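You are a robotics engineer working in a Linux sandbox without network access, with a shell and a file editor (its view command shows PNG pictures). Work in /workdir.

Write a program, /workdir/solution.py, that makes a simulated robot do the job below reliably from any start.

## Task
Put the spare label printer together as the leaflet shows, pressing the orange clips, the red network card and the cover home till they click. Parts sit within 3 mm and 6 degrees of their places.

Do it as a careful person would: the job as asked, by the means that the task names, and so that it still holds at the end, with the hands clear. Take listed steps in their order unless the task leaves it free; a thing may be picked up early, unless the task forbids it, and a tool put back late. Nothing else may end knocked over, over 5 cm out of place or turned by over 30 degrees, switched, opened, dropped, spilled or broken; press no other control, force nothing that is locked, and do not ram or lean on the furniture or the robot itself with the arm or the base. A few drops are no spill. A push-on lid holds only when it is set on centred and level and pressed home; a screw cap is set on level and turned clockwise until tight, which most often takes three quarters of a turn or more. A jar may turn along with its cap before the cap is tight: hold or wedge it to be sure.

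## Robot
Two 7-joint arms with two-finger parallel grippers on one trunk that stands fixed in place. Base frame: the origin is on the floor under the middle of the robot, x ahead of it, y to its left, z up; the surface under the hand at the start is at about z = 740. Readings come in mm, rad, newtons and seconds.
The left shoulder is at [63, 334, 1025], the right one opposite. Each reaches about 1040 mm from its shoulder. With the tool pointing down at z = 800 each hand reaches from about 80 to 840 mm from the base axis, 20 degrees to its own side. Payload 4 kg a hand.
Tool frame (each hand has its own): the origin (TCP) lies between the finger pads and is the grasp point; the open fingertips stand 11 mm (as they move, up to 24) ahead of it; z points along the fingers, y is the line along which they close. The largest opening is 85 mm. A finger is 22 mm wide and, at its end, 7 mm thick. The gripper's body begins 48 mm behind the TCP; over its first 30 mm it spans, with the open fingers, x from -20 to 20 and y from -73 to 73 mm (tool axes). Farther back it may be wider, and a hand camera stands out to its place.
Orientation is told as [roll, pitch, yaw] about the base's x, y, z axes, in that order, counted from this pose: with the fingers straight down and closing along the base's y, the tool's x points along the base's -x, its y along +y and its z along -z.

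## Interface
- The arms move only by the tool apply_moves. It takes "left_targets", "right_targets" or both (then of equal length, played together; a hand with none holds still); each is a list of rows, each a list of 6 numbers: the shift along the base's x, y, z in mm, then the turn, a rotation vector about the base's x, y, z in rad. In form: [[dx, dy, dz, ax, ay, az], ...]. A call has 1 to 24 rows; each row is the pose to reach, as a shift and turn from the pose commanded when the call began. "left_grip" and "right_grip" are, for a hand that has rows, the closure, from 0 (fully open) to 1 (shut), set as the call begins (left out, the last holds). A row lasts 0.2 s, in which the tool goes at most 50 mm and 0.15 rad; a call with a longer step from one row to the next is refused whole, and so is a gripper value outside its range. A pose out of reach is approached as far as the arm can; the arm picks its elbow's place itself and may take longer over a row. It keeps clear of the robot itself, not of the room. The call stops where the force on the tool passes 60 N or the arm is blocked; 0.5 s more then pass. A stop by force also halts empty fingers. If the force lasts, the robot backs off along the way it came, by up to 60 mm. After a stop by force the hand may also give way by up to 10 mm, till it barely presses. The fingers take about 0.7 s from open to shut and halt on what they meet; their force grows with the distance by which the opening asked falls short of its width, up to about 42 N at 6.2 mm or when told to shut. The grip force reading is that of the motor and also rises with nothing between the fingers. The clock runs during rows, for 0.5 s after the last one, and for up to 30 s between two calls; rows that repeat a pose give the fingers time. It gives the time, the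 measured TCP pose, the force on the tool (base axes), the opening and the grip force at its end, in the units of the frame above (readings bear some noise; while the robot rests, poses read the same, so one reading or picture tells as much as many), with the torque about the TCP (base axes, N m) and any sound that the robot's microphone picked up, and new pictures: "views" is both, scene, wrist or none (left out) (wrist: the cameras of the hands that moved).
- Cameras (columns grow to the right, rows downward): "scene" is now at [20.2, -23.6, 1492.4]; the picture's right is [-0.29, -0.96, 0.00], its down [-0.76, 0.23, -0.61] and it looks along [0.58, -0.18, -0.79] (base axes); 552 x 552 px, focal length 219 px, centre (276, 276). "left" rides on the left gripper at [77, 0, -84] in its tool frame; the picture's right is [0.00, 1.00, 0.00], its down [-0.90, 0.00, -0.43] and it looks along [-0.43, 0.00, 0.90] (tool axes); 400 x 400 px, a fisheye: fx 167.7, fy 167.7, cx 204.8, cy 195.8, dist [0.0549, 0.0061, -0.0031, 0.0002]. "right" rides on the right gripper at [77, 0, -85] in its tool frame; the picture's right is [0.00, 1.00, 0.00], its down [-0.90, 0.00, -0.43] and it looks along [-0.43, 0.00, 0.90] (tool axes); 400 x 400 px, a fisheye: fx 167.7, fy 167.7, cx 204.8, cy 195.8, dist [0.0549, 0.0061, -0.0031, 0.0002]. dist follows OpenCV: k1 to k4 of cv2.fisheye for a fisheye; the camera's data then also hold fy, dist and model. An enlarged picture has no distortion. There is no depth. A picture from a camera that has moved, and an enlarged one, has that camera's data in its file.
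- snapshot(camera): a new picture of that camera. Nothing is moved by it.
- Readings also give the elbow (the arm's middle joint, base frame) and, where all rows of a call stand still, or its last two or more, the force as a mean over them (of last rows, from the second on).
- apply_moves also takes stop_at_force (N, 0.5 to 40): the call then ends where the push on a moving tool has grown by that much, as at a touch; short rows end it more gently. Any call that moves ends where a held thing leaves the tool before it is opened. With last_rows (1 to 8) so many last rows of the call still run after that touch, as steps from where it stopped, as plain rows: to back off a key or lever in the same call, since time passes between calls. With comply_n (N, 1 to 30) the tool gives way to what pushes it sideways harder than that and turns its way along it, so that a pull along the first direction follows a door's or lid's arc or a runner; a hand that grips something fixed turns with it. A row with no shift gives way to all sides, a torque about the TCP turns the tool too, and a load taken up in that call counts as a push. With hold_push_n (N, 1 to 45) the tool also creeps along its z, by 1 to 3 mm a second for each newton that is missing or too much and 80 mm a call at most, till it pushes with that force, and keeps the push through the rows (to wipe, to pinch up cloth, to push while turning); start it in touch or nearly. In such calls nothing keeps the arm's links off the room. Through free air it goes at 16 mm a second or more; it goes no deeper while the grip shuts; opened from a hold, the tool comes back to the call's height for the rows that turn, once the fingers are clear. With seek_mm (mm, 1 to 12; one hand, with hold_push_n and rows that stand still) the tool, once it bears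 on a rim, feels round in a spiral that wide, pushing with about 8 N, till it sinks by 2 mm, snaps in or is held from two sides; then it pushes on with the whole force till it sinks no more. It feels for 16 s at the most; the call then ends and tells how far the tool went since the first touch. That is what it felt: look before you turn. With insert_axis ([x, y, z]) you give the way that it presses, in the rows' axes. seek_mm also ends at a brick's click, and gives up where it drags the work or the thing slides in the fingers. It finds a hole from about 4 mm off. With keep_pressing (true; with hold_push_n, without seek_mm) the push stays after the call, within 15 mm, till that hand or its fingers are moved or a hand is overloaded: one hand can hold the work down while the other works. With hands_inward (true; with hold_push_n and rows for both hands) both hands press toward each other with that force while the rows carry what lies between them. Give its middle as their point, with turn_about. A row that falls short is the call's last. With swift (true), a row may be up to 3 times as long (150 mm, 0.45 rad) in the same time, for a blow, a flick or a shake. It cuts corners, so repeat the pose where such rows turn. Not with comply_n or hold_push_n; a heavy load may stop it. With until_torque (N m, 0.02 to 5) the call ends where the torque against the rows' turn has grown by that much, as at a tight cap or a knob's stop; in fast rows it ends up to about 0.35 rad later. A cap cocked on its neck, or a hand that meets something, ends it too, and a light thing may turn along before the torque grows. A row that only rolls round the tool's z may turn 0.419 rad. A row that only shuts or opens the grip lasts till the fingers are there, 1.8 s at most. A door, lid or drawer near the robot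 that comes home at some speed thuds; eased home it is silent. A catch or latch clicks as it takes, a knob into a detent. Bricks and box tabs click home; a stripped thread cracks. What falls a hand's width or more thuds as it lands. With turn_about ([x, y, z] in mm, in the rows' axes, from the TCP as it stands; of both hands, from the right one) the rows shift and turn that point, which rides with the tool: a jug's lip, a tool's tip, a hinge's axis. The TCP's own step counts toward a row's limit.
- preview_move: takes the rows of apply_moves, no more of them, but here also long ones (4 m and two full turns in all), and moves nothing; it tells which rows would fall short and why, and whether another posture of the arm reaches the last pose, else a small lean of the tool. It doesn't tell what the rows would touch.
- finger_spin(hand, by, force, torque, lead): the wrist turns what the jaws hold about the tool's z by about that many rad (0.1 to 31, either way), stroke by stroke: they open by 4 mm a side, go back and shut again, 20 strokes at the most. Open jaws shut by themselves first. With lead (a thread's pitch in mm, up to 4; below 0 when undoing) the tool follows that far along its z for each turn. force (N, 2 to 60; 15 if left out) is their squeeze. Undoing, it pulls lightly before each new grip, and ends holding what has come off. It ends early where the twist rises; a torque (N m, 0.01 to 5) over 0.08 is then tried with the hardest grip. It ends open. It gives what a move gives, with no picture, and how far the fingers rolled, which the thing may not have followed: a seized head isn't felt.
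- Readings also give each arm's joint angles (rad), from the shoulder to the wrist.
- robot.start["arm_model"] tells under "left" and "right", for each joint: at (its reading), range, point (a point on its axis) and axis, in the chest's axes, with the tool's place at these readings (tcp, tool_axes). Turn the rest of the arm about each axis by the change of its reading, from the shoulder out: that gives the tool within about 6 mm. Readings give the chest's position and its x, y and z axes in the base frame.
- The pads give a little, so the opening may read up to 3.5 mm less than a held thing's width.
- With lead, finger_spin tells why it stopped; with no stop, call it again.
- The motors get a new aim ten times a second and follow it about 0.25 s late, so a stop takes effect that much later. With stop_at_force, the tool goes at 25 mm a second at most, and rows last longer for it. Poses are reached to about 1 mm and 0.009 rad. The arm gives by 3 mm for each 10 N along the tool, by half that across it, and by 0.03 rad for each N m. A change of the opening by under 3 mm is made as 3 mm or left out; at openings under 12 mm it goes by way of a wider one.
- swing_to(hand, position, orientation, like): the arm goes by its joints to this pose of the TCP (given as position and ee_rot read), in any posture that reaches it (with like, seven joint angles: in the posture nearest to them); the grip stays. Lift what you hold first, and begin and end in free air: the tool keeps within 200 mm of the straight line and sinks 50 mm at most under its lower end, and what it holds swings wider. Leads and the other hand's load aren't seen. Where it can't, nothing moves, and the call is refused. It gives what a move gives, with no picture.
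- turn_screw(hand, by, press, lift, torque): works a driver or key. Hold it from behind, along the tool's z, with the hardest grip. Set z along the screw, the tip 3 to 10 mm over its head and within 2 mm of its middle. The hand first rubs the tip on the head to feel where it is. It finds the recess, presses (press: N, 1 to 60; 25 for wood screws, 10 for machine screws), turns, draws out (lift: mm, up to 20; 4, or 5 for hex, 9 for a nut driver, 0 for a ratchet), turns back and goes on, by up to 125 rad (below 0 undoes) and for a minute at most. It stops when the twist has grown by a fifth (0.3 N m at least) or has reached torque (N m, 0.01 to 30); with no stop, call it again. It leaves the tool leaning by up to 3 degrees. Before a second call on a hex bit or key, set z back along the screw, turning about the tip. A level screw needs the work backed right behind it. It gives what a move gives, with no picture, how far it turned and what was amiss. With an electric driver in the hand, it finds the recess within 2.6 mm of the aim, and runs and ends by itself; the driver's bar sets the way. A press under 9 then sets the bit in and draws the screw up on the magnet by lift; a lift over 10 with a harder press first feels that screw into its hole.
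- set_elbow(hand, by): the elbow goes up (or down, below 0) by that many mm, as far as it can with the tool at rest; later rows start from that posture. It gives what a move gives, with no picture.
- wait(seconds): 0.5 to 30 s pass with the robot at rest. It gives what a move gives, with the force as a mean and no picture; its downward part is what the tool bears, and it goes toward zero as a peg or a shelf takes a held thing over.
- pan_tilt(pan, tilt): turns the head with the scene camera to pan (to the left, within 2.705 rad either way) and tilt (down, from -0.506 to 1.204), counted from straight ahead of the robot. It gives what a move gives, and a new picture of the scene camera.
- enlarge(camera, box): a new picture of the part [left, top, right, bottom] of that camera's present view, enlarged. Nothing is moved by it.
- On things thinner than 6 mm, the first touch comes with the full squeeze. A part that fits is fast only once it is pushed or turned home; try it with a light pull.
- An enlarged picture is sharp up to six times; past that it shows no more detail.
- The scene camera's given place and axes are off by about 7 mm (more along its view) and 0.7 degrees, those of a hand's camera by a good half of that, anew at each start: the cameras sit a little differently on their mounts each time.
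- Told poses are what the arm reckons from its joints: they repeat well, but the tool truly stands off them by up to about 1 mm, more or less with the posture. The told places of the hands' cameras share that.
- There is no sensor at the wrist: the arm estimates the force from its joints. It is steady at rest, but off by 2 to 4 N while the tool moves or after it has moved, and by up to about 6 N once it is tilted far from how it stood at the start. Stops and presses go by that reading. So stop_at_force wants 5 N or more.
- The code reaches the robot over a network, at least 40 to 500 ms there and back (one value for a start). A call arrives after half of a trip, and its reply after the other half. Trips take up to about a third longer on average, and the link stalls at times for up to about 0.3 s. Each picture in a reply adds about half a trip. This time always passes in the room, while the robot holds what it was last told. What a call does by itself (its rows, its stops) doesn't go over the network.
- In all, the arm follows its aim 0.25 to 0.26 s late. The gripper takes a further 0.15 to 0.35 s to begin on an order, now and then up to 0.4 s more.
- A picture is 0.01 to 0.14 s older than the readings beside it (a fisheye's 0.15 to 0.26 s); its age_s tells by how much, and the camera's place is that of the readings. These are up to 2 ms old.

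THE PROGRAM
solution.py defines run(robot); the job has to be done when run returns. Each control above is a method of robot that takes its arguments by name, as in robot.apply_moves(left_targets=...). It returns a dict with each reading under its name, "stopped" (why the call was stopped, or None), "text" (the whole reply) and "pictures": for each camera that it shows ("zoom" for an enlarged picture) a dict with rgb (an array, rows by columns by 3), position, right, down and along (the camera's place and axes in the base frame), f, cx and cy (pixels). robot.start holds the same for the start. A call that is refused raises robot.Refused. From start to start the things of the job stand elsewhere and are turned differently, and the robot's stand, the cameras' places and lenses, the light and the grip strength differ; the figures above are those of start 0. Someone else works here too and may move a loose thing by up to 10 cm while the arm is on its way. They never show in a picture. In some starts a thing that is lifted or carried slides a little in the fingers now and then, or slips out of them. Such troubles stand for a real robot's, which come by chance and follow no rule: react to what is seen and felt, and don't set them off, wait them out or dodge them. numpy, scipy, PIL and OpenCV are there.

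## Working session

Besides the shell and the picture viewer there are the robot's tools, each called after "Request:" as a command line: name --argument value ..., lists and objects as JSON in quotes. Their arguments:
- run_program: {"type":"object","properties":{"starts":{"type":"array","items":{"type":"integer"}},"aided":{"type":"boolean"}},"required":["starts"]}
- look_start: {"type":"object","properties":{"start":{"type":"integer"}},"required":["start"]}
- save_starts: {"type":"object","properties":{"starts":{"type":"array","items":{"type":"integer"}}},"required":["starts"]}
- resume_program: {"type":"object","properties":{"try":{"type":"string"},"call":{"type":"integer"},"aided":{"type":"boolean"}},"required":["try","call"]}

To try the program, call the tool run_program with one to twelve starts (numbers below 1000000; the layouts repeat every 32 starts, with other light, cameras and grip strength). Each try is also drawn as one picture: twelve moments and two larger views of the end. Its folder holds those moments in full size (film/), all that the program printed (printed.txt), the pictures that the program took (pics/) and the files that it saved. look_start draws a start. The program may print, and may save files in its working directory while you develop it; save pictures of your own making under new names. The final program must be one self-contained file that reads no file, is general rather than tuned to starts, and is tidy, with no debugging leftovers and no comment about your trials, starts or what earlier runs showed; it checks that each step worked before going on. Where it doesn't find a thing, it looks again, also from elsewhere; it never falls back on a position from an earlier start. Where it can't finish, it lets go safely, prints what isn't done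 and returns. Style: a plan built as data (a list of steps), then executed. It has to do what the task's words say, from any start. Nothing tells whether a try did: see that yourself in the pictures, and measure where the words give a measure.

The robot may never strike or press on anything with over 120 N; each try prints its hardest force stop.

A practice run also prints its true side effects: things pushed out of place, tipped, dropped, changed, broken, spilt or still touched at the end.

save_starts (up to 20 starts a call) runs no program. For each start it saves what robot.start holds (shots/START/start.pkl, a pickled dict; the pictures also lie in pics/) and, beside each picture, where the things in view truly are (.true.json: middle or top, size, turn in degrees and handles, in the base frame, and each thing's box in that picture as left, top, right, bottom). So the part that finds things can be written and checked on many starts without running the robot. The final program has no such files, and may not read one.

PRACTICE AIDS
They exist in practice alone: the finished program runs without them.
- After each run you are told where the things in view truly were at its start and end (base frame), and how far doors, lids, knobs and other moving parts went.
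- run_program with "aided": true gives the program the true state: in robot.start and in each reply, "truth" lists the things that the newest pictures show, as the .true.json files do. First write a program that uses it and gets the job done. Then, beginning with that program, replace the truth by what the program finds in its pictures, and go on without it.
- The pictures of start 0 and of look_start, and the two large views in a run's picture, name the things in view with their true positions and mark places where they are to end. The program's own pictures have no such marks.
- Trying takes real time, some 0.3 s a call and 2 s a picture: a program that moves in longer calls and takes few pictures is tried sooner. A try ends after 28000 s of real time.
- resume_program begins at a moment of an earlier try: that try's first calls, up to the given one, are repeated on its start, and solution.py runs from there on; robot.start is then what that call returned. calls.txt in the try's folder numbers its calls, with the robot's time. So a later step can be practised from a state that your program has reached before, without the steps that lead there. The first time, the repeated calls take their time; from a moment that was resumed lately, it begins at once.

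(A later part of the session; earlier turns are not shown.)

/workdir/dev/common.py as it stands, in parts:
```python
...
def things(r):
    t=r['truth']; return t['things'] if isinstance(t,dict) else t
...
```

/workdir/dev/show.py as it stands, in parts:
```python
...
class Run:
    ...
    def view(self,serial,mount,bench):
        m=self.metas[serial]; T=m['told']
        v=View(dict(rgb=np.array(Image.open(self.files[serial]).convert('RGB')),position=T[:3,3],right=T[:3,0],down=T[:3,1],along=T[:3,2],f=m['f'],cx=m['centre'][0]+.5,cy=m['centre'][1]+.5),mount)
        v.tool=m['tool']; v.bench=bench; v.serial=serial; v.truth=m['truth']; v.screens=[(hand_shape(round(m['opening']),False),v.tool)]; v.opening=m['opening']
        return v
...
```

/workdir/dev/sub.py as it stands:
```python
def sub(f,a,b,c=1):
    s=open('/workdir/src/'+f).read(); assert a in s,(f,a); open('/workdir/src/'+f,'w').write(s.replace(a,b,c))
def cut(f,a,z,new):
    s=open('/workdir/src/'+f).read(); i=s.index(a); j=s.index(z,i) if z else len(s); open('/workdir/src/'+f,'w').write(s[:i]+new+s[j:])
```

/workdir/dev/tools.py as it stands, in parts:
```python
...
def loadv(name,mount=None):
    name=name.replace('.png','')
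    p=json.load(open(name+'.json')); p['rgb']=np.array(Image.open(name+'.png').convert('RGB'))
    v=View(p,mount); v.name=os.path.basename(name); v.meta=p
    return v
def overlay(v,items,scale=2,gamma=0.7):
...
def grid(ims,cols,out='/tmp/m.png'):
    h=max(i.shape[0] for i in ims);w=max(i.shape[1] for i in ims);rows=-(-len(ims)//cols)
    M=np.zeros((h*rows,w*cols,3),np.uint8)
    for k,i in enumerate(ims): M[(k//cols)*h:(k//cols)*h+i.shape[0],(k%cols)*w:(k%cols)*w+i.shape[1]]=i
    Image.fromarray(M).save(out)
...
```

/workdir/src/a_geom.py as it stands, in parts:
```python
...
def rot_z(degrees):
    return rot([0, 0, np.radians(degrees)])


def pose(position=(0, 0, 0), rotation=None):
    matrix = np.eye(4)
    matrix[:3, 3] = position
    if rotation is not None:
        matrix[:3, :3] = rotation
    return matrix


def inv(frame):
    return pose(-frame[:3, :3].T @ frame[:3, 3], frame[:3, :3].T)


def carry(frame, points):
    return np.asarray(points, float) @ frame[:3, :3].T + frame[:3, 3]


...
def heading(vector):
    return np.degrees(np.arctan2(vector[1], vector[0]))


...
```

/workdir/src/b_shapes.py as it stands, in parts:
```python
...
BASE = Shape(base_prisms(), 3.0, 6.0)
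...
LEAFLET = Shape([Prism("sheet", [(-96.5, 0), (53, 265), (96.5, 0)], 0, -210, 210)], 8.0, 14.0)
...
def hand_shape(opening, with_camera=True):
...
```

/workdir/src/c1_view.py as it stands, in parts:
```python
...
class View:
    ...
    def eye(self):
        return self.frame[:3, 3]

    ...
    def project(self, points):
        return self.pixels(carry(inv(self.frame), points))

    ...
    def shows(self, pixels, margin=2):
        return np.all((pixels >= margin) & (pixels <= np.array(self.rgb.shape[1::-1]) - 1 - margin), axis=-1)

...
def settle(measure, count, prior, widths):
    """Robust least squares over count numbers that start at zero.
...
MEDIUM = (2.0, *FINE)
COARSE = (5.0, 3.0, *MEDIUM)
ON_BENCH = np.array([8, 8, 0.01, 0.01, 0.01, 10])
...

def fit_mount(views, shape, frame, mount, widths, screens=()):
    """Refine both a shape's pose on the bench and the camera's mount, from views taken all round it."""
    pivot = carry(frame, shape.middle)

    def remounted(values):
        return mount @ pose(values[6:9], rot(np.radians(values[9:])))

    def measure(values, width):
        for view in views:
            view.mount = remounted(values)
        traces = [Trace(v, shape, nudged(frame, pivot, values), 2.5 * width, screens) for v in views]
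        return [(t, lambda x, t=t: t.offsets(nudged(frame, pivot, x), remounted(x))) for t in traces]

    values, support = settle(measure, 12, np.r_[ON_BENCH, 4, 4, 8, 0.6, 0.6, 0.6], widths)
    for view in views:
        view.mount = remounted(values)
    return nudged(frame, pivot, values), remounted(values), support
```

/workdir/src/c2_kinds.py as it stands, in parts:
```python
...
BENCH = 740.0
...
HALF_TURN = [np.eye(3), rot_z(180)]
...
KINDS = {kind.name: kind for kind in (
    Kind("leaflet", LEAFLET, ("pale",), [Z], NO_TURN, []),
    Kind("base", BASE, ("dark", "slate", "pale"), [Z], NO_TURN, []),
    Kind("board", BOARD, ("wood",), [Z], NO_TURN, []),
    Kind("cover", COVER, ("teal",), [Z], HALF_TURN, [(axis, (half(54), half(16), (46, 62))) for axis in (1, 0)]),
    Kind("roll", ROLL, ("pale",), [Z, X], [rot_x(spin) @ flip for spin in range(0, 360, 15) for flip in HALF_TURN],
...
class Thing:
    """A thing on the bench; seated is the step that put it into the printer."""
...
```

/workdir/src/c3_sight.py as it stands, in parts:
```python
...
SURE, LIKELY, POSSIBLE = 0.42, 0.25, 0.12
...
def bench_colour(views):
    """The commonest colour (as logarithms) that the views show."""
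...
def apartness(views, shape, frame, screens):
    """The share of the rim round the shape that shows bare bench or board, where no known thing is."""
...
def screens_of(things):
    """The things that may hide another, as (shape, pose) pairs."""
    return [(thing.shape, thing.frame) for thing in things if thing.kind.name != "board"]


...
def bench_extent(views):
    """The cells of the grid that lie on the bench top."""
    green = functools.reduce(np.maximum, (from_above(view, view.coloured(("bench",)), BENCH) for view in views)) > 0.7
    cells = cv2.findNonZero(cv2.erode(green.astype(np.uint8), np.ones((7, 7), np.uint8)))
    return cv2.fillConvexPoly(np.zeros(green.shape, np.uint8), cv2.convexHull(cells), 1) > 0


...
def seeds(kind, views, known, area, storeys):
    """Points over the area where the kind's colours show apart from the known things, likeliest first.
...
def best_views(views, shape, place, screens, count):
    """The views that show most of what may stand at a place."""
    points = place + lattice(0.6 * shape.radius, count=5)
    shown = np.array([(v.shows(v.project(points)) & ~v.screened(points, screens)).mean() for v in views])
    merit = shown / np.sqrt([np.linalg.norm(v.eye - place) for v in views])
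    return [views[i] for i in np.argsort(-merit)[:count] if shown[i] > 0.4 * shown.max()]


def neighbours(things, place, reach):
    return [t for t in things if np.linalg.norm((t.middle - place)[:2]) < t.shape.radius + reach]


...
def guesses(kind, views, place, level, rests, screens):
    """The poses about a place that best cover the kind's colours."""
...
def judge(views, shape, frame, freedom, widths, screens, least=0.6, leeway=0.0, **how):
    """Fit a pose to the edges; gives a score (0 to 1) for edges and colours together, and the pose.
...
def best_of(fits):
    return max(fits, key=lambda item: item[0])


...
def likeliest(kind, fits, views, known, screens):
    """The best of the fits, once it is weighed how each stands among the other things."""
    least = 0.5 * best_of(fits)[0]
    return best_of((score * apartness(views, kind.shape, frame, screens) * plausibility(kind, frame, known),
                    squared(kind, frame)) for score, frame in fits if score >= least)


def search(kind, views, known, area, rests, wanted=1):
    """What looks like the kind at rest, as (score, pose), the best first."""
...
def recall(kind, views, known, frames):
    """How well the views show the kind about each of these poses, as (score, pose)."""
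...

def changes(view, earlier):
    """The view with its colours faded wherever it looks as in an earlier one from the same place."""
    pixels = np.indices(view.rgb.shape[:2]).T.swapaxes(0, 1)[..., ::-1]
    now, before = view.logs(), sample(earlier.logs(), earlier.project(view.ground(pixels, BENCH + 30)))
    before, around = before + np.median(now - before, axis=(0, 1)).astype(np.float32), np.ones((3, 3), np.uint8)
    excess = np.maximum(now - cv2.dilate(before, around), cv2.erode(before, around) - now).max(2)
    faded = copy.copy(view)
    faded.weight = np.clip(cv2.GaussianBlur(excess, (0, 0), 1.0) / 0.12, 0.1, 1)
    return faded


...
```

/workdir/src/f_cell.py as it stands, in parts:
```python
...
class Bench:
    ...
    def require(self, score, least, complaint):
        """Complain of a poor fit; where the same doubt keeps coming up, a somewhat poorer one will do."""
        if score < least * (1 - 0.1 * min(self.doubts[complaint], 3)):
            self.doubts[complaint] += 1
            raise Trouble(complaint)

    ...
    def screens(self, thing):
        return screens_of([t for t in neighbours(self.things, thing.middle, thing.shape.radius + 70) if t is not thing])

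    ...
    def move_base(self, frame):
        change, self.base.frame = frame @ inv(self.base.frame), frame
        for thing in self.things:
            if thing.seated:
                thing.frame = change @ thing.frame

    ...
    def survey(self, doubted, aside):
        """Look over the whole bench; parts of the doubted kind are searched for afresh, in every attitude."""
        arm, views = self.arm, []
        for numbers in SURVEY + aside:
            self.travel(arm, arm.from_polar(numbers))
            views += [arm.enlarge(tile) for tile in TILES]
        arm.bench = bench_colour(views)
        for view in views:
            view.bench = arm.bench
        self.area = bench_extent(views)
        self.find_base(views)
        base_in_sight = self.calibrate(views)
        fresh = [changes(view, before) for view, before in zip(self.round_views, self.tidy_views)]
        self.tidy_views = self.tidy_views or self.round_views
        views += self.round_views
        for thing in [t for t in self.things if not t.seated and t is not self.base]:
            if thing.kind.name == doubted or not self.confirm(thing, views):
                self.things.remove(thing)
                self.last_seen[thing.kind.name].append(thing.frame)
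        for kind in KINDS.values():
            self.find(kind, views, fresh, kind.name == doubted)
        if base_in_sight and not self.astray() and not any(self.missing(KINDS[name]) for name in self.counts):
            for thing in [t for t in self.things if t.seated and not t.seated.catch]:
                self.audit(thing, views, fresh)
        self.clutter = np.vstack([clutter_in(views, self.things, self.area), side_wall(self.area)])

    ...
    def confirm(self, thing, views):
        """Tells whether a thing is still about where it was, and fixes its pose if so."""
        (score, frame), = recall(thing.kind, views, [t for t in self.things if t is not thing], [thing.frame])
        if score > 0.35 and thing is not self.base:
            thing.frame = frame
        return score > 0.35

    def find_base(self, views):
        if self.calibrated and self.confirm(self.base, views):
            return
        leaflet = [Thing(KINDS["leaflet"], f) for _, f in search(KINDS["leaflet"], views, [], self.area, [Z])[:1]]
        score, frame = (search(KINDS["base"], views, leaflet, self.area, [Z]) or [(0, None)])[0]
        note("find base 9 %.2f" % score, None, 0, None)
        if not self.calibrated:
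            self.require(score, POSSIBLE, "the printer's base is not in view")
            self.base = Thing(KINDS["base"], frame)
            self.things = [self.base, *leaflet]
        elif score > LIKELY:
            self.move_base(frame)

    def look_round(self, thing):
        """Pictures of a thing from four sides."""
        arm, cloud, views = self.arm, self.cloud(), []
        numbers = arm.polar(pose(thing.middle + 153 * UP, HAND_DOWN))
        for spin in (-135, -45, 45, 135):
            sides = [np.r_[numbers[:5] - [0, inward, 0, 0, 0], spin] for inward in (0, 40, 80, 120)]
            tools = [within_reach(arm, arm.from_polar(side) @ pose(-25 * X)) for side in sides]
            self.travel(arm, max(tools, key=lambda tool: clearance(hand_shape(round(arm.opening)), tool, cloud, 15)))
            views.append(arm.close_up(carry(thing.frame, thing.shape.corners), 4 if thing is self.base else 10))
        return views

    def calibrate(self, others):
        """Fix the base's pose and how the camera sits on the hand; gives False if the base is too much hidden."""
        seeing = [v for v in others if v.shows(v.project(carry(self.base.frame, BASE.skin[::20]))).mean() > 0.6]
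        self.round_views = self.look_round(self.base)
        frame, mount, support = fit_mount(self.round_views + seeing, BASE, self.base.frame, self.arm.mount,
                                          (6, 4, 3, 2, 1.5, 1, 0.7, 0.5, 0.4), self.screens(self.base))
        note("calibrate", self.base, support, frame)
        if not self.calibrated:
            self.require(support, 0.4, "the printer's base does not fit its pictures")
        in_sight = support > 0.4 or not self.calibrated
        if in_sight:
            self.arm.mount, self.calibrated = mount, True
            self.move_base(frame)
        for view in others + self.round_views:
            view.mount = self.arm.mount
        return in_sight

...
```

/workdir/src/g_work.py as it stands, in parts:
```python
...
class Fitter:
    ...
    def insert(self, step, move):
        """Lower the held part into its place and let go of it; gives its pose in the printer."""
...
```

Request:
run_program --starts '[16]' --aided true

```text
start 16: the program ran to its end; ended at 129 s after 77 calls; force stops 0; side effects: none; picture: runs/040_start16/film.png
truly, at the start (base frame, mm): spare printer base middle [595.0, -287.0, 767.0], turned -91.0 degrees; platen roller middle [516.0, -89.0, 757.0], turned -2.0 degrees; print head middle [383.0, -259.0, 751.0], turned 74.0 degrees; peel bar middle [355.0, -152.0, 754.0], turned 22.0 degrees; narrow label roll middle [691.0, -97.0, 777.0], turned -2.0 degrees; roll guide middle [590.0, 44.0, 767.0], turned -90.0 degrees; roll guide middle [377.0, 152.0, 767.0], turned 166.0 degrees; battery pack middle [378.0, -366.0, 768.0], turned 142.0 degrees; bearing clip middle [754.0, -402.0, 748.0], turned 24.0 degrees; bearing clip middle [616.0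, -497.0, 748.0], turned -115.0 degrees; network card middle [675.0, 94.0, 746.0], turned 66.0 degrees; spare printer cover middle [537.0, -730.0, 771.0], turned 32.0 degrees; thumb nut middle [515.0, 178.0, 748.0], turned 90.0 degrees; thumb nut middle [573.0, 178.0, 748.0], turned 90.0 degrees; thumb nut middle [515.0, 238.0, 748.0], turned 90.0 degrees; parts board middle [617.0, -95.0, 746.0], turned -92.0 degrees
truly, at the end (base frame, mm): spare printer base middle [595.0, -287.0, 767.0], turned -91.0 degrees; platen roller middle [516.0, -89.0, 757.0], turned -2.0 degrees; print head middle [383.0, -259.0, 751.0], turned 74.0 degrees; peel bar middle [355.0, -152.0, 754.0], turned 22.0 degrees; narrow label roll middle [691.0, -97.0, 777.0], turned -2.0 degrees; roll guide middle [590.0, 44.0, 767.0], turned -90.0 degrees; roll guide middle [377.0, 152.0, 767.0], turned 166.0 degrees; battery pack middle [378.0, -366.0, 768.0], turned 142.0 degrees; bearing clip middle [754.0, -402.0, 748.0], turned 24.0 degrees; bearing clip middle [616.0, -497.0, 748.0], turned -115.0 degrees; network card middle [675.0, 94.0, 746.0], turned 66.0 degrees; spare printer cover middle [537.0, -730.0, 771.0], turned 32.0 degrees; parts board middle [617.0, -95.0, 746.0], turned -92.0 degrees; leaflet middle [894.0, -242.0, 873.0], turned -92.0 degrees; thumb nut middle [515.0, 238.0, 748.0], turned 90.0 degrees; guide rail middle [640.0, 355.0, 756.0], turned 0.0 degrees
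ok [('base', [595, -287]), ('leaflet', [895, -291])] 14 [68 s real, 34 in calls]
```

```bash
cd /workdir; grep -n -A8 "^LEAFLET" src/b_shapes.py; cat src/c2_kinds.py | sed -n 1,75p; grep -h "find base\|calibrate" runs/040_start16/log.txt; python3 - <<'E'
import pickle,glob,numpy as np
seen=set()
for f in sorted(glob.glob('runs/0[34]*/cases.pkl'))[::-1]:
    s=int(f.split('/')[1].split('start')[1])
    if s in seen: continue
    seen.add(s)
    with open(f,'rb') as h: c=pickle.load(h)
    T=[t for v in c['views'] for t in v['truth'] or [] if t['name']=='leaflet']
    L=[F for k,F,_ in c['after'] if k=='leaflet']
    if T and L: print(s,s%32,T[0]['centre'],T[0]['yaw'],T[0]['size'],(L[0][:2,3]-T[0]['centre'][:2]).round(),round(np.degrees(np.arctan2(L[0][1,0],L[0][0,0]))-T[0]['yaw']))
    else: print(s,bool(T),bool(L))
E
```

```text
51:LEAFLET = Shape([Prism("sheet", [(-96.5, 0), (53, 265), (96.5, 0)], 0, -210, 210)], 8.0, 14.0)
52-ROLLER = Shape([rod("dark", 0, (0, 0), 7.9, half(71.2)), rod("grey", 0, (0, 0), 8.7, (-65.2, -60.1)),
53-                rod("steel", 0, (0, 0), 2.95, (-60.1, -35.6), 10), rod("steel", 0, (0, 0), 2.95, (35.6, 59.5), 10)],
54-               1.5, 2.5)
55-CLIP = Shape([Prism("orange", [(-14.5, 6.5), (14.5, 6.5), (14.5, 15.1), (14.15, 15.95), (13.3, 16.3), (-13.3, 16.3),
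56-                               (-14.15, 15.95), (-14.5, 15.1)], 0, *half(19.3), rounded=True),
57-              *walls("skirt", half(19.7), half(29), (0, 6.5), 2.3)], 1.0, 2.5)
58-HEAD = Shape([box("steel", half(82), (9.4, 25), (0, 5.8)), box("steel", half(60), (-25, 9.4), (0, 5.8)),
59-              box("green", half(43.8), half(15.8, 5), (5.8, 21.4)),
# ---------------------------------------------------------------------------
# What is known of each kind of thing
# ---------------------------------------------------------------------------
BENCH = 740.0
X, Y, Z = np.eye(3)
HALF_TURN = [np.eye(3), rot_z(180)]
NO_TURN = [np.eye(3)]

# marks: the colours that give it away; rests: which of its axes may point up, the usual one first;
# turns: the turns that leave it the same; grips: (closing axis, spans of the block that the pads may take);
# leans: slants at which it may be let go, to tip over into a rest
Kind = namedtuple("Kind", "name shape marks rests turns grips leans", defaults=([],))
KINDS = {kind.name: kind for kind in (
    Kind("leaflet", LEAFLET, ("pale",), [Z], NO_TURN, []),
    Kind("base", BASE, ("dark", "slate", "pale"), [Z], NO_TURN, []),
    Kind("board", BOARD, ("wood",), [Z], NO_TURN, []),
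    Kind("cover", COVER, ("teal",), [Z], HALF_TURN, [(axis, (half(54), half(16), (46, 62))) for axis in (1, 0)]),
    Kind("roll", ROLL, ("pale",), [Z, X], [rot_x(spin) @ flip for spin in range(0, 360, 15) for flip in HALF_TURN],
         [(0, (half(52), half(40), half(44))), (1, (half(52), half(58), half(8))),
          (2, (half(52), half(8), half(58)))]),
    Kind("guide", GUIDE, ("blue",), [Z, X, (-0.973, 0, -0.231), Y, -Y], NO_TURN,
         [(1, ((-8, -2), half(60), (0, 42))), (1, (half(16), half(60), (0, 12))),
          (0, ((-8, -2), half(50), (16, 54))), (2, ((-8, -2), half(36), (0, 54)))]),
    Kind("card", CARD, ("red",), [X, Z, -Z, Y], HALF_TURN,
         [(axis, (half(12), half(36), (0, 52))) for axis in (1, 0, 2)]),
    Kind("head", HEAD, ("green", "pale", "slate"), [Z, -Z, (0, 0.577, -0.817), (0, -0.79, -0.613)], NO_TURN,
         [(axis, (half(44), half(16, 5), (6, 21.4))) for axis in (1, 0)] + [(0, (half(60), (-25, 9), (0, 6)))],
         [(0, -0.707, 0.707), (0, -0.866, 0.5)]),
    Kind("clip", CLIP, ("orange",), [Z, -Z, X, Y], HALF_TURN,
         [(axis, (half(20), half(29), (0, 16.3))) for axis in (0, 1, 2)]),
    Kind("roller", ROLLER, ("dark", "slate"), [Z], NO_TURN, [(1, (half(70), half(16), half(8)))]),
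    Kind("battery", BATTERY, ("dark", "slate", "yellow"), [Z, X, Y, -Z], HALF_TURN,
         [(axis, (half(18), half(50), (0, 55.5))) for axis in (1, 0, 2)]),
    Kind("bar", BAR, ("dark", "slate", "pale"), [Z, Y, X], HALF_TURN,
         [(axis, (half(88), half(10), (0, 28))) for axis in (1, 2)]))}


class Thing:
    """A thing on the bench; seated is the step that put it into the printer."""

    def __init__(self, kind, frame):
        self.kind, self.shape, self.frame = kind, kind.shape, frame
        self.seated, self.left_poses = None, []

    @property
    def middle(self):
        return carry(self.frame, self.shape.middle)


def misfit(kind, a, b):
    """The distance (mm) and angle (degrees) between two poses of a part, its symmetry aside."""
    distance = np.linalg.norm(carry(a, kind.shape.middle) - carry(b, kind.shape.middle))
    if kind.name in ("roller", "roll"):
        along = a[:3, 0] @ b[:3, 0]
        return distance, np.degrees(np.arccos(min(abs(along) if kind.name == "roll" else along, 1)))
    return distance, min(gap(a @ pose(rotation=turn), b)[1] for turn in kind.turns)


def cloud_of(things):
    """Points all over the things."""
    return np.vstack([np.zeros((0, 3))]
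                     + [carry(t.frame, np.vstack([t.shape.skin, t.shape.edge_points])) for t in things])


def lowest(shape, frame):
    return (shape.corners @ frame[2, :3]).min() + frame[2, 3]


def upright(up):
    """The smallest turn that brings a direction to point up."""
    axis = np.cross(up, UP)
    angle = np.arctan2(np.linalg.norm(axis), up[2])
    return rot(angle * (unit(axis) if np.linalg.norm(axis) > 1e-6 else X))


      find base 9 0.28
    1 calibrate base 0.67 d [-3.2, 0.1, -0.0] a [-0.0, 0.0, 0.2]
16 16 [894.0, -242.0, 873.0] -92.0 [420.0, 193.0, 265.0] [  1. -49.] 0
98 2 [919.0, -320.0, 873.0] -90.0 [420.0, 193.0, 265.0] [1. 2.] 0
97 1 [919.0, -320.0, 873.0] -90.0 [420.0, 193.0, 265.0] [ 2. -1.] 0
96 0 [907.0, -301.0, 873.0] -91.0 [420.0, 193.0, 265.0] [3. 4.] 0
79 15 [1002.0, -355.0, 873.0] -93.0 [420.0, 193.0, 265.0] [3. 1.] 0
78 14 [919.0, -320.0, 873.0] -90.0 [420.0, 193.0, 265.0] [ 3. -5.] 0
77 13 [908.0, -346.0, 873.0] -88.0 [420.0, 193.0, 265.0] [2. 1.] 0
76 12 [919.0, -320.0, 873.0] -90.0 [420.0, 193.0, 265.0] [2. 1.] 0
75 11 [919.0, -320.0, 873.0] -90.0 [420.0, 193.0, 265.0] [2. 1.] 0
74 10 [919.0, -320.0, 873.0] -90.0 [420.0, 193.0, 265.0] [  2. -35.] 0
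73 9 [919.0, -320.0, 873.0] -90.0 [420.0, 193.0, 265.0] [  1. -35.] 0
68 4 [969.0, -320.0, 873.0] -90.0 [420.0, 193.0, 265.0] [2. 0.] 0
67 3 [915.0, -387.0, 873.0] -90.0 [420.0, 193.0, 265.0] [ 2. -1.] 0
66 2 [919.0, -320.0, 873.0] -90.0 [420.0, 193.0, 265.0] [1. 1.] 0
65 1 [919.0, -320.0, 873.0] -90.0 [420.0, 193.0, 265.0] [2. 1.] 0
64 0 [907.0, -301.0, 873.0] -91.0 [420.0, 193.0, 265.0] [3. 4.] 0
39 7 [914.0, -363.0, 873.0] -90.0 [420.0, 193.0, 265.0] [ 3. -0.] -1
37 5 [916.0, -339.0, 873.0] -90.0 [420.0, 193.0, 265.0] [2. 1.] 0
71 7 [914.0, -363.0, 873.0] -90.0 [420.0, 193.0, 265.0] [1. 0.] 0
70 6 [906.0, -351.0, 873.0] -88.0 [420.0, 193.0, 265.0] [1. 2.] 0
69 5 [916.0, -339.0, 873.0] -90.0 [420.0, 193.0, 265.0] [2. 1.] 0
46 14 [919.0, -320.0, 873.0] -90.0 [420.0, 193.0, 265.0] [1. 1.] 0
45 13 [908.0, -346.0, 873.0] -88.0 [420.0, 193.0, 265.0] [ 2. -1.] 0
42 10 [919.0, -320.0, 873.0] -90.0 [420.0, 193.0, 265.0] [2. 1.] 0
36 4 [969.0, -320.0, 873.0] -90.0 [420.0, 193.0, 265.0] [2. 3.] 0
35 3 [915.0, -387.0, 873.0] -90.0 [420.0, 193.0, 265.0] [ 2. -0.] 0
72 8 [901.0, -307.0, 873.0] -89.0 [420.0, 193.0, 265.0] [3. 5.] 0
47 15 [1002.0, -355.0, 873.0] -93.0 [420.0, 193.0, 265.0] [3. 0.] 1
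44 12 [919.0, -320.0, 873.0] -90.0 [420.0, 193.0, 265.0] [2. 2.] 0
43 11 [919.0, -320.0, 873.0] -90.0 [420.0, 193.0, 265.0] [ 2. -7.] 0
```

```bash
cd /workdir; export OMP_NUM_THREADS=1 OPENBLAS_NUM_THREADS=1; cat > dev/firsts.py <<'E'
exec(open('/workdir/dev/show.py').read().split("if __name__")[0])
import pickle
def first_views(name):
    d=f'/workdir/runs/{name}'
    if os.path.exists(d+'/cases.pkl'):
        r=Run(name); c=r.cases[1]
        V=[r.view(m['serial'],np.eye(4),None) for m in c['views'][:28]]
        T={t['name']:t for m in c['views'] for t in m['truth'] or []}
    else:
        cam=pose([77,0,-85],Rotation.from_matrix(np.array([[0,1,0],[-0.9,0,-0.43],[-0.43,0,0.9]]).T).as_matrix())
        V=[loadv(f) for f in sorted(glob.glob(d+'/pics/*_zoom.png'),key=lambda f:int(os.path.basename(f).split('_')[0]))[:28]]; T={}
        for v in V: v.tool=v.told@inv(cam); v.screens=[(hand_shape(85,False),v.tool)]
    b=bench_colour(V)
    for v in V: v.bench=b
    return V,T
E
cat > /tmp/t.py <<'E'
exec(open('/workdir/dev/firsts.py').read())
V,T=first_views('040_start16'); A=bench_extent(V); k=KINDS['leaflet']
t=T['leaflet']; G=pose([*t['centre'][:2],740],rot_z(t['yaw']))
S=seeds(k,V,[],A,[[6,18,34]]); print(np.round(S))
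place=list(S[0][:2]); ch=best_views(V,k.shape,np.r_[place,750],[],8)
for g in guesses(k,ch,place,BENCH,[Z],[]):
    s,f=judge(ch,k.shape,g,ON_BENCH,(16.,12.,8.,4.,*MEDIUM),[],leeway=.2); print(g[:2,3].round(),heading(g[:3,0]).round(),'->',round(s,2),f[:2,3].round(),apartness(ch,k.shape,f,[]))
print('true',judge(ch,k.shape,G,ON_BENCH,MEDIUM,[],leeway=.2)[0],apartness(ch,k.shape,G,[]))
print([v.serial for v in ch])
sel=[v for v in V if v.shows(v.project(carry(G,k.shape.skin))).mean()>0.03]
for v in sel: v.name=str(v.serial)
grid([cv2.resize(overlay(v,[(k.shape,f),(k.shape,G)],2),(330,330),interpolation=cv2.INTER_AREA) for v in sel],4)
E
python3 /tmp/t.py
```

```text
[[ 920. -172.  746.]]
[ 900. -291.] -89.0 -> 0.47 [ 894. -293.] 0.6995034635904003
true 0.6494262117975317 0.8279185034854335
[25, 20, 23, 22]
```

View /tmp/m.png

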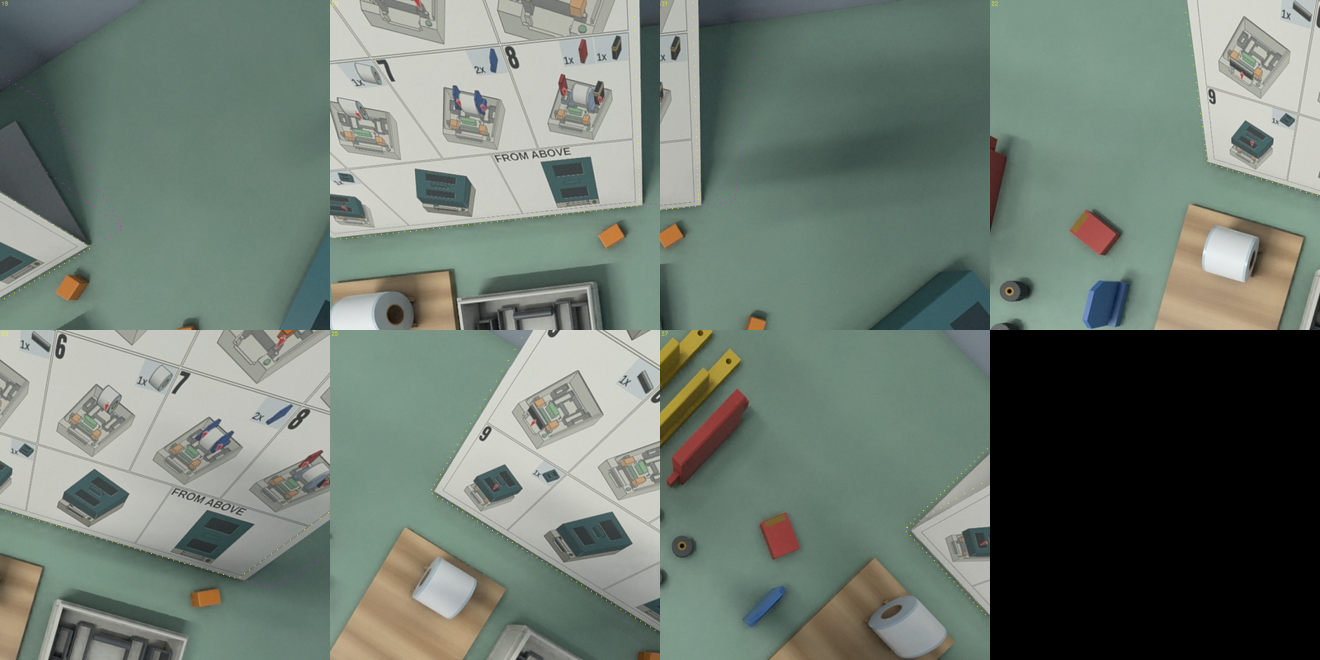

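```bash
cd /workdir; export OMP_NUM_THREADS=1 OPENBLAS_NUM_THREADS=1; cat > /tmp/t.py <<'E'
exec(open('/workdir/dev/firsts.py').read())
for name in sys.argv[1:]:
    V,T=first_views(name); A=bench_extent(V); k=KINDS['leaflet']; t0=time.time()
    s0,f0=search(k,V,[],A,[Z])[0]
    s1,f1=best_of(recall(k,V,[],[f0@pose(d*X) for d in range(-80,81,10)]))
    e=lambda f:(f[:2,3]-T['leaflet']['centre'][:2]).round().tolist() if 'leaflet' in T else f[:2,3].round().tolist()
    line=f"{name} L {s0:.2f} {e(f0)} -> {s1:.2f} {e(f1)} |"
    leaf=[Thing(k,f1)]
    for s,f in search(KINDS['base'],V,leaf,A,[Z])[:3]:
        seeing=[v for v in V if v.shows(v.project(carry(f,BASE.skin[::20]))).mean()>0.4]
        sup=0
        if seeing: g,m,sup=fit_mount(seeing,BASE,f,np.eye(4),(6,4,3,2,1.5,1,0.7,0.5,0.4),screens_of(leaf))
        for v in V: v.mount=np.eye(4)
        line+=f" {s:.2f}/{sup:.2f}({len(seeing)}) {f[:2,3].round().astype(int).tolist()}"
    print(line,round(time.time()-t0),flush=True)
E
L=$(ls runs | grep -E "^(03[0-25-8]|040)_" | awk -F'_start' '{a[$2]=$0} END{for(k in a) print a[k]}' | sort); L="$L 038_start16"; echo $L | wc -w; cat dev/par.sh; echo $L | xargs -n 10 -P 2 python3 /tmp/t.py
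```

```text
38
#!/bin/bash
# par.sh script args...: the arguments shared out over two processes
export OMP_NUM_THREADS=1 OPENBLAS_NUM_THREADS=1; s=$1; shift; a=(); b=(); i=0
for x in "$@"; do if (( i++ % 2 )); then b+=("$x"); else a+=("$x"); fi; done
python3 $s "${a[@]}" > /tmp/pa 2>&1 & python3 $s "${b[@]}" > /tmp/pb 2>&1; wait; cat /tmp/pa /tmp/pb | sort -s -k1,1V
031_start70 L 0.48 [-2.0, 4.0] -> 0.73 [-2.0, 7.0] | 0.30/0.64(7) [604, -338] 0.09/0.04(1) [108, -178] 0.04/0.07(2) [107, 203] 15
030_start43 L 0.39 [4.0, -5.0] -> 0.57 [3.0, -6.0] | 0.21/0.63(7) [603, -324] 0.08/0.08(2) [125, -141] 0.02/0.07(3) [130, 123] 17
031_start71 L 0.39 [4.0, -1.0] -> 0.51 [3.0, 7.0] | 0.30/0.60(7) [631, -356] 0.12/0.07(1) [119, -180] 0.03/0.04(1) [118, -731] 18
030_start44 L 0.47 [1.0, 1.0] -> 0.51 [3.0, 1.0] | 0.31/0.65(9) [513, -357] 0.10/0.05(1) [117, -157] 0.03/0.07(1) [122, -632] 18
032_start37 L 0.31 [1.0, -6.0] -> 0.50 [-2.0, -1.0] | 0.14/0.53(7) [637, -332] 0.09/0.04(1) [109, -134] 0.03/0.07(2) [108, -833] 11
030_start47 L 0.39 [9.0, -5.0] -> 0.61 [4.0, -3.0] | 0.28/0.61(6) [670, -308] 0.06/0.00(0) [217, -377] 0.05/0.07(1) [402, -1018] 14
030_start72 L 0.65 [4.0, -2.0] -> 0.85 [3.0, 4.0] | 0.46/0.61(7) [660, -317] 5
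032_start39 L 0.47 [5.0, -2.0] -> 0.68 [5.0, 3.0] | 0.39/0.64(7) [629, -355] 0.14/0.00(0) [121, -455] 0.11/0.06(1) [119, -164] 20
031_start35 L 0.36 [2.0, -0.0] -> 0.59 [2.0, 0.0] | 0.13/0.56(6) [643, -381] 0.09/0.04(1) [112, -180] 0.04/0.08(1) [117, -577] 21
032_start64 L 0.46 [0.0, 1.0] -> 0.55 [1.0, 1.0] | 0.26/0.62(8) [616, -300] 0.14/0.13(2) [121, -143] 0.06/0.10(1) [121, -588] 17
031_start36 L 0.54 [-3.0, 5.0] -> 0.51 [-2.0, 6.0] | 0.29/0.63(6) [687, -311] 0.09/0.00(0) [166, -409] 0.02/0.03(2) [189, -812] 18
032_start65 L 0.52 [-1.0, -6.0] -> 0.66 [-1.0, -3.0] | 0.35/0.57(7) [653, -313] 0.10/0.05(1) [116, -133] 0.05/0.07(1) [115, -580] 20
031_start42 L 0.45 [3.0, -3.0] -> 0.68 [3.0, -2.0] | 0.34/0.63(6) [584, -344] 0.10/0.07(1) [121, -169] 0.03/0.05(1) [117, -730] 17
035_start66 L 0.47 [-3.0, -2.0] -> 0.62 [-3.0, -2.0] | 0.27/0.53(8) [598, -289] 0.10/0.09(1) [112, -144] 0.04/0.06(1) [114, -725] 16
031_start45 L 0.47 [4.0, -7.0] -> 0.63 [0.0, -9.0] | 0.24/0.58(6) [650, -492] 0.15/0.00(0) [911, 368] 0.11/0.08(1) [125, -146] 22
035_start68 L 0.52 [2.0, 4.0] -> 0.58 [3.0, 5.0] | 0.31/0.61(7) [693, -312] 0.04/0.00(0) [162, -232] 0.02/0.04(3) [162, 130] 16
031_start46 L 0.43 [3.0, 3.0] -> 0.64 [3.0, 14.0] | 0.28/0.56(7) [604, -372] 0.08/0.03(1) [114, -154] 0.03/0.04(1) [120, -728] 17
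035_start73 L 0.32 [-1.0, -33.0] -> 0.87 [-2.0, 2.0] | 0.34/0.62(8) [576, -296] 0.12/0.08(1) [115, -145] 0.02/0.05(1) [119, -632] 18
031_start69 L 0.60 [4.0, 2.0] -> 0.89 [4.0, 1.0] | 0.24/0.55(8) [639, -327] 0.11/0.11(2) [125, -139] 0.03/0.05(1) [128, -554] 16
035_start74 L 0.22 [-4.0, -34.0] -> 0.75 [-3.0, 1.0] | 0.29/0.65(7) [579, -339] 0.12/0.09(1) [113, -141] 0.04/0.06(1) [118, -597] 19
035_start75 L 0.52 [3.0, -1.0] -> 0.82 [3.0, 2.0] | 0.31/0.65(7) [603, -319] 0.11/0.14(1) [118, -518] 0.11/0.09(1) [117, -142] 20
038_start18 L 0.60 [889.0, -311.0] -> 0.67 [889.0, -305.0] | 0.36/0.69(6) [650, -322] 0.08/0.04(1) [111, -180] 0.04/0.07(2) [113, 209] 18
038_start19 L 0.70 [905.0, -305.0] -> 0.80 [905.0, -305.0] | 0.37/0.67(8) [621, -313] 0.14/0.08(1) [117, -169] 0.06/0.08(1) [121, -557] 18
038_start20 L 0.46 [930.0, -316.0] -> 0.83 [930.0, -300.0] | 0.21/0.64(8) [589, -296] 0.11/0.08(1) [117, -140] 0.05/0.08(1) [125, -584] 15
038_start21 L 0.70 [974.0, -443.0] -> 0.79 [974.0, -443.0] | 0.42/0.67(6) [697, -318] 0.03/0.16(2) [999, -566] 0.03/0.08(4) [220, 133] 13
038_start22 L 0.41 [913.0, -392.0] -> 0.47 [910.0, -392.0] | 0.34/0.67(7) [650, -355] 0.15/0.10(1) [123, -169] 0.05/0.10(2) [121, -792] 22
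038_start23 L 0.49 [968.0, -321.0] -> 0.52 [969.0, -329.0] | 0.33/0.66(6) [719, -321] 0.12/0.00(0) [167, -392] 0.02/0.04(2) [191, -815] 12
040_start16 L 0.33 [-0.0, -51.0] -> 0.71 [-0.0, -38.0] | 0.28/0.66(8) [595, -290] 0.23/0.29(4) [907, -122] 0.12/0.08(1) [117, -168] 18
038_start16 L 0.38 [895.0, -260.0] -> 0.75 [895.0, -245.0] | 0.29/0.66(8) [595, -289] 0.12/0.08(1) [117, -142] 0.10/0.11(1) [115, -515] 18Traceback (most recent call last):
  File "/tmp/t.py", line 3, in <module>
    V,T=first_views(name); A=bench_extent(V); k=KINDS['leaflet']; t0=time.time()
        ~~~~~~~~~~~^^^^^^
  File "<string>", line 13, in first_views
  File "src", line 628, in bench_colour
    return _nx.concatenate(arrs, 0, dtype=dtype, casting=casting)
           ~~~~~~~~~~~~~~~^^^^^^^^^^^^^^^^^^^^^^^^^^^^^^^^^^^^^^^
ValueError: need at least one array to concatenate
```

```bash
cd /workdir; export OMP_NUM_THREADS=1 OPENBLAS_NUM_THREADS=1; cat > /tmp/t.py <<'E'
exec(open('/workdir/dev/firsts.py').read())
for name in sys.argv[1:]:
    V,T=first_views(name); A=bench_extent(V); k=KINDS['leaflet']; t0=time.time()
    s0,f0=search(k,V,[],A,[Z])[0]
    ch=[v for v in V if v.shows(v.project(carry(f0,k.shape.skin))).mean()>0.02]
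    fits=[judge(ch,k.shape,f0@pose(d*X),ON_BENCH,COARSE,[]) for d in range(-80,81,10)]
    s1,f1=best_of(fits); s2,f2=likeliest(k,fits,ch,[],[])
    e=lambda f:(f[:2,3]-T['leaflet']['centre'][:2]).round().tolist() if 'leaflet' in T else f[:2,3].round().tolist()
    print(f"{name[4:]} {e(f0)} -> {s1:.2f} {e(f1)} {s2:.2f} {e(f2)} n{len(ch)} {time.time()-t0:.0f}s",flush=True)
E
L=$(ls runs | grep -E "^(03[0-2578]|040)_" | awk -F'_start' '{a[$2]=$0} END{for(k in a) print a[k]}' | sort); L="$L 038_start16"; echo $L > /tmp/L; dev/par.sh /tmp/t.py $L
```

```text
start16 [-0.0, -51.0] -> 0.55 [1.0, -5.0] 0.43 [1.0, -5.0] n7 2s
start16 [895.0, -260.0] -> 0.59 [895.0, -245.0] 0.45 [895.0, -245.0] n7 2s
start17 [970.0, -322.0] -> 0.62 [970.0, -319.0] 0.53 [970.0, -319.0] n6 2s
start18 [889.0, -311.0] -> 0.53 [889.0, -311.0] 0.43 [889.0, -311.0] n7 2s
start19 [905.0, -305.0] -> 0.68 [905.0, -306.0] 0.54 [905.0, -306.0] n7 2s
start20 [930.0, -316.0] -> 0.56 [930.0, -311.0] 0.42 [930.0, -311.0] n6 2s
start21 [974.0, -443.0] -> 0.80 [974.0, -443.0] 0.72 [974.0, -443.0] n5 2s
start22 [913.0, -392.0] -> 0.49 [910.0, -392.0] 0.40 [910.0, -392.0] n5 2s
start23 [968.0, -321.0] -> 0.48 [969.0, -320.0] 0.39 [969.0, -320.0] n6 2s
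start35 [2.0, -0.0] -> 0.40 [3.0, -6.0] 0.25 [3.0, -6.0] n5 2s
start36 [-3.0, 5.0] -> 0.46 [-3.0, 5.0] 0.41 [-3.0, 5.0] n6 2s
start37 [1.0, -6.0] -> 0.37 [1.0, -7.0] 0.26 [1.0, -0.0] n6 2s
start39 [5.0, -2.0] -> 0.52 [4.0, -2.0] 0.42 [4.0, -2.0] n6 2s
start42 [3.0, -3.0] -> 0.48 [3.0, -3.0] 0.38 [3.0, -3.0] n6 2s
start43 [4.0, -5.0] -> 0.36 [1.0, -7.0] 0.28 [1.0, -7.0] n6 2s
start44 [1.0, 1.0] -> 0.51 [1.0, 1.0] 0.40 [1.0, 1.0] n6 2s
start45 [4.0, -7.0] -> 0.43 [2.0, -8.0] 0.33 [2.0, -8.0] n6 2s
start46 [3.0, 3.0] -> 0.39 [3.0, 3.0] 0.31 [3.0, 3.0] n6 2s
start47 [9.0, -5.0] -> 0.42 [4.0, -5.0] 0.36 [4.0, -5.0] n5 2s
start64 [0.0, 1.0] -> 0.46 [0.0, 1.0] 0.35 [0.0, 1.0] n7 2s
start65 [-1.0, -6.0] -> 0.53 [-1.0, -3.0] 0.42 [-1.0, -3.0] n6 2s
start66 [-3.0, -2.0] -> 0.53 [-3.0, -2.0] 0.42 [-3.0, -2.0] n6 2s
start67 [-5.0, -4.0] -> 0.50 [-6.0, -4.0] 0.40 [-6.0, -4.0] n5 2s
start68 [2.0, 4.0] -> 0.43 [4.0, 3.0] 0.37 [4.0, 3.0] n6 2s
start69 [4.0, 2.0] -> 0.57 [4.0, 1.0] 0.43 [4.0, 1.0] n6 2s
start70 [-2.0, 4.0] -> 0.46 [-2.0, 7.0] 0.36 [-2.0, 7.0] n6 2s
start71 [4.0, -1.0] -> 0.49 [3.0, 2.0] 0.38 [3.0, 2.0] n6 2s
start72 [4.0, -2.0] -> 0.55 [4.0, -2.0] 0.43 [4.0, -2.0] n7 2s
start73 [-1.0, -33.0] -> 0.77 [-2.0, 1.0] 0.61 [-2.0, 1.0] n6 2s
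start74 [-4.0, -34.0] -> 0.59 [-3.0, 2.0] 0.47 [-3.0, 2.0] n6 2s
start75 [3.0, -1.0] -> 0.56 [3.0, 2.0] 0.44 [3.0, 2.0] n6 2s
start76 [-3.0, -3.0] -> 0.57 [-4.0, -2.0] 0.45 [-4.0, -2.0] n6 2s
start77 [1.0, -1.0] -> 0.52 [1.0, 0.0] 0.42 [1.0, 0.0] n6 2s
start78 [5.0, -5.0] -> 0.53 [5.0, -2.0] 0.42 [5.0, -2.0] n6 2s
start79 [6.0, -3.0] -> 0.46 [6.0, -3.0] 0.35 [6.0, -3.0] n5 2s
start96 [-0.0, -2.0] -> 0.51 [-0.0, -2.0] 0.40 [-0.0, -2.0] n7 2s
start97 [-1.0, -0.0] -> 0.53 [-1.0, 1.0] 0.42 [-1.0, 1.0] n6 2s
start98 [-1.0, -1.0] -> 0.49 [-2.0, -0.0] 0.40 [-2.0, -0.0] n6 2s
```

```bash
cd /workdir; export OMP_NUM_THREADS=1 OPENBLAS_NUM_THREADS=1; python3 - <<'E'
import sys; sys.path.insert(0,'dev')
from sub import *
sub('c1_view.py','def fit_mount(views, shape, frame, mount, widths, screens=()):','def fit_mount(views, shape, frame, mount, screens):')
sub('c1_view.py','''    values, support = settle(measure, 12, np.r_[ON_BENCH, 4, 4, 8, 0.6, 0.6, 0.6], widths)
''','''    values, support = settle(measure, 12, np.r_[ON_BENCH, 4, 4, 8, 0.6, 0.6, 0.6], (6, 4, 3, 2, 1.5, 1, 0.7, 0.5, 0.4))
''')
sub('c3_sight.py','''def neighbours(things''','''def showing(views, shape, frame, share):
    """The views whose picture takes in more than this share of the shape."""
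    return [view for view in views if view.shows(view.project(carry(frame, shape.skin[::20]))).mean() > share]


def neighbours(things''')
sub('c3_sight.py','''def changes(view, earlier):''','''def search_leaflet(views, area):
    """The leaflet's stand, in a list; its printed lines may pass for its ends, so it is tried all along its width."""
    kind = KINDS["leaflet"]
    return [Thing(kind, best_of(judge(showing(views, LEAFLET, frame, 0.02), LEAFLET, frame @ pose(shift * X),
                                      ON_BENCH, COARSE, []) for shift in range(-80, 81, 10))[1])
            for _, frame in search(kind, views, [], area, [Z])[:1]]


def changes(view, earlier):''')
cut('f_cell.py','    def find_base(self, views):','    def look_round(','''    def find_base(self, views):
        """Find the base for the first time; it has to fit its edges once the camera's mount is allowed for."""
        leaflet, fits = search_leaflet(views, self.area), [(0, None)]
        for _, found in search(KINDS["base"], views, leaflet, self.area, [Z])[:3]:
            for turn in HALF_TURN:
                frame, _, support = fit_mount(showing(views, BASE, found, 0.4), BASE, found @ pose(rotation=turn),
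                                              self.arm.mount, screens_of(leaflet))
                fits.append((support, frame))
        support, frame = best_of(fits)
        note("find base 9 %s" % np.round([s for s, _ in fits[1:]], 2), None, 0, None)
        self.require(support, 0.4, "the printer's base is not in view")
        self.base = Thing(KINDS["base"], frame)
        self.things = [self.base, *leaflet]

    def follow_base(self, views):
        """Look for the base elsewhere if it is no longer where it was."""
        if not self.confirm(self.base, views):
            leaflet = [thing for thing in self.things if thing.kind.name == "leaflet"]
            for score, frame in search(KINDS["base"], views, leaflet, self.area, [Z])[:1]:
                note("find base 8 %.2f" % score, None, 0, None)
                if score > LIKELY:
                    self.move_base(frame)

''')
sub('f_cell.py','''        self.find_base(views)
''','''        if self.calibrated:
            self.follow_base(views)
        else:
            self.find_base(views)
''')
sub('f_cell.py','''        seeing = [v for v in others if v.shows(v.project(carry(self.base.frame, BASE.skin[::20]))).mean() > 0.6]
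        self.round_views = self.look_round(self.base)
        frame, mount, support = fit_mount(self.round_views + seeing, BASE, self.base.frame, self.arm.mount,
                                          (6, 4, 3, 2, 1.5, 1, 0.7, 0.5, 0.4), self.screens(self.base))
''','''        self.round_views = self.look_round(self.base)
        frame, mount, support = fit_mount(self.round_views + showing(others, BASE, self.base.frame, 0.6), BASE,
                                          self.base.frame, self.arm.mount, self.screens(self.base))
''')
E
cat > /tmp/t.py <<'E'
exec(open('/workdir/dev/firsts.py').read())
for name in sys.argv[1:]:
    V,T=first_views(name); t0=time.time()
    class A: mount=np.eye(4)
    b=Bench(A(),{}); b.area=bench_extent(V); out=[]
    def note(w,*a): out.append(w[12:])
    b.find_base(V)
    e=lambda n,f:(f[:2,3]-T[n]['centre'][:2]).round().astype(int).tolist()+[round((heading(f[:3,0])-T[n]['yaw']+180)%360-180)] if n in T else f[:2,3].round().astype(int).tolist()+[round(heading(f[:3,0]))]
    print(name[9:],out[0],e('spare printer base',b.base.frame),e('leaflet',b.things[1].frame),flush=True)
E
dev/par.sh /tmp/t.py $(cat /tmp/L)
```

```text
16 [0.66 0.28 0.08 0.04 0.06 0.06] [-1, 0, 0] [1, -5, 0]
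16 [0.66 0.28 0.08 0.07 0.11 0.1 ] [594, -286, -91] [895, -245, -92]
17 [0.64 0.28 0.05 0.05 0.03 0.03] [686, -307, -87] [970, -319, -90]
18 [0.69 0.27 0.04 0.05 0.07 0.08] [653, -322, 166] [889, -311, -88]
19 [0.67 0.29 0.08 0.06 0.08 0.08] [623, -314, -177] [905, -306, -87]
20 [0.64 0.28 0.08 0.05 0.08 0.07] [580, -299, -96] [930, -311, -90]
21 [0.67 0.29 0.16 0.14 0.08 0.08] [699, -315, -95] [974, -443, -88]
22 [0.67 0.29 0.1  0.09 0.1  0.1 ] [646, -353, 90] [910, -392, -87]
23 [0.66 0.27 0.   0.   0.04 0.03] [719, -323, 3] [969, -320, -90]
35 [0.56 0.22 0.04 0.06 0.08 0.07] [1, 0, 0] [3, -6, 0]
36 [0.63 0.27 0.   0.   0.03 0.04] [1, 2, 0] [-3, 5, 0]
37 [0.53 0.24 0.04 0.07 0.07 0.08] [0, 1, 0] [1, -7, 0]
39 [0.64 0.29 0.   0.   0.06 0.07] [1, -2, 0] [4, -2, 0]
42 [0.63 0.27 0.07 0.06 0.05 0.04] [0, 0, 0] [3, -3, 0]
43 [0.63 0.27 0.08 0.08 0.07 0.06] [1, 0, 0] [1, -7, -1]
44 [0.65 0.3  0.05 0.1  0.07 0.07] [0, -1, 0] [1, 1, 0]
45 [0.58 0.26 0.   0.   0.08 0.05] [1, -1, 0] [2, -8, -1]
46 [0.56 0.26 0.03 0.04 0.04 0.04] [0, 2, 0] [3, 3, 0]
47 [0.61 0.27 0.   0.   0.07 0.08] [1, 0, 0] [4, -5, 1]
64 [0.62 0.29 0.13 0.08 0.1  0.11] [0, 1, 0] [0, 1, 0]
65 [0.57 0.26 0.05 0.06 0.07 0.06] [1, 0, 0] [-1, -3, 0]
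66 [0.53 0.24 0.09 0.05 0.06 0.06] [0, 0, 0] [-3, -2, 0]
67 [0.67 0.31 0.05 0.07 0.   0.  ] [0, -1, 0] [-6, -4, 0]
68 [0.61 0.28 0.   0.   0.   0.  ] [1, 0, 0] [4, 3, 0]
69 [0.55 0.25 0.11 0.11 0.05 0.06] [0, 0, 0] [4, 1, 0]
70 [0.64 0.28 0.04 0.04 0.07 0.07] [-1, 1, 0] [-2, 7, 0]
71 [0.6  0.27 0.07 0.04 0.04 0.04] [0, 1, 0] [3, 2, 0]
72 [0.61 0.25] [2, 1, 0] [4, -2, -1]
73 [0.62 0.28 0.08 0.04 0.05 0.06] [0, 1, 0] [-2, 1, 0]
74 [0.65 0.29 0.09 0.07 0.06 0.06] [0, -1, 0] [-3, 2, 0]
75 [0.65 0.27 0.14 0.1  0.09 0.06] [1, 0, 0] [3, 2, 0]
76 [0.58 0.27 0.04 0.05 0.05 0.06] [0, 0, 0] [-4, -2, 0]
77 [0.62 0.28 0.   0.   0.08 0.08] [1, 1, 0] [1, 0, 0]
78 [0.59 0.28 0.05 0.05 0.06 0.07] [1, 1, 0] [5, -2, 0]
79 [0.61 0.24 0.16 0.15 0.11 0.11] [1, 0, 0] [6, -3, 0]
96 [0.66 0.28 0.09 0.07 0.05 0.05] [0, -1, 0] [0, -2, 0]
97 [0.49 0.23 0.08 0.04 0.05 0.05] [1, -1, 0] [-1, 1, 0]
98 [0.67 0.27 0.08 0.05 0.07 0.07] [0, 2, 0] [-2, 0, 0]
```

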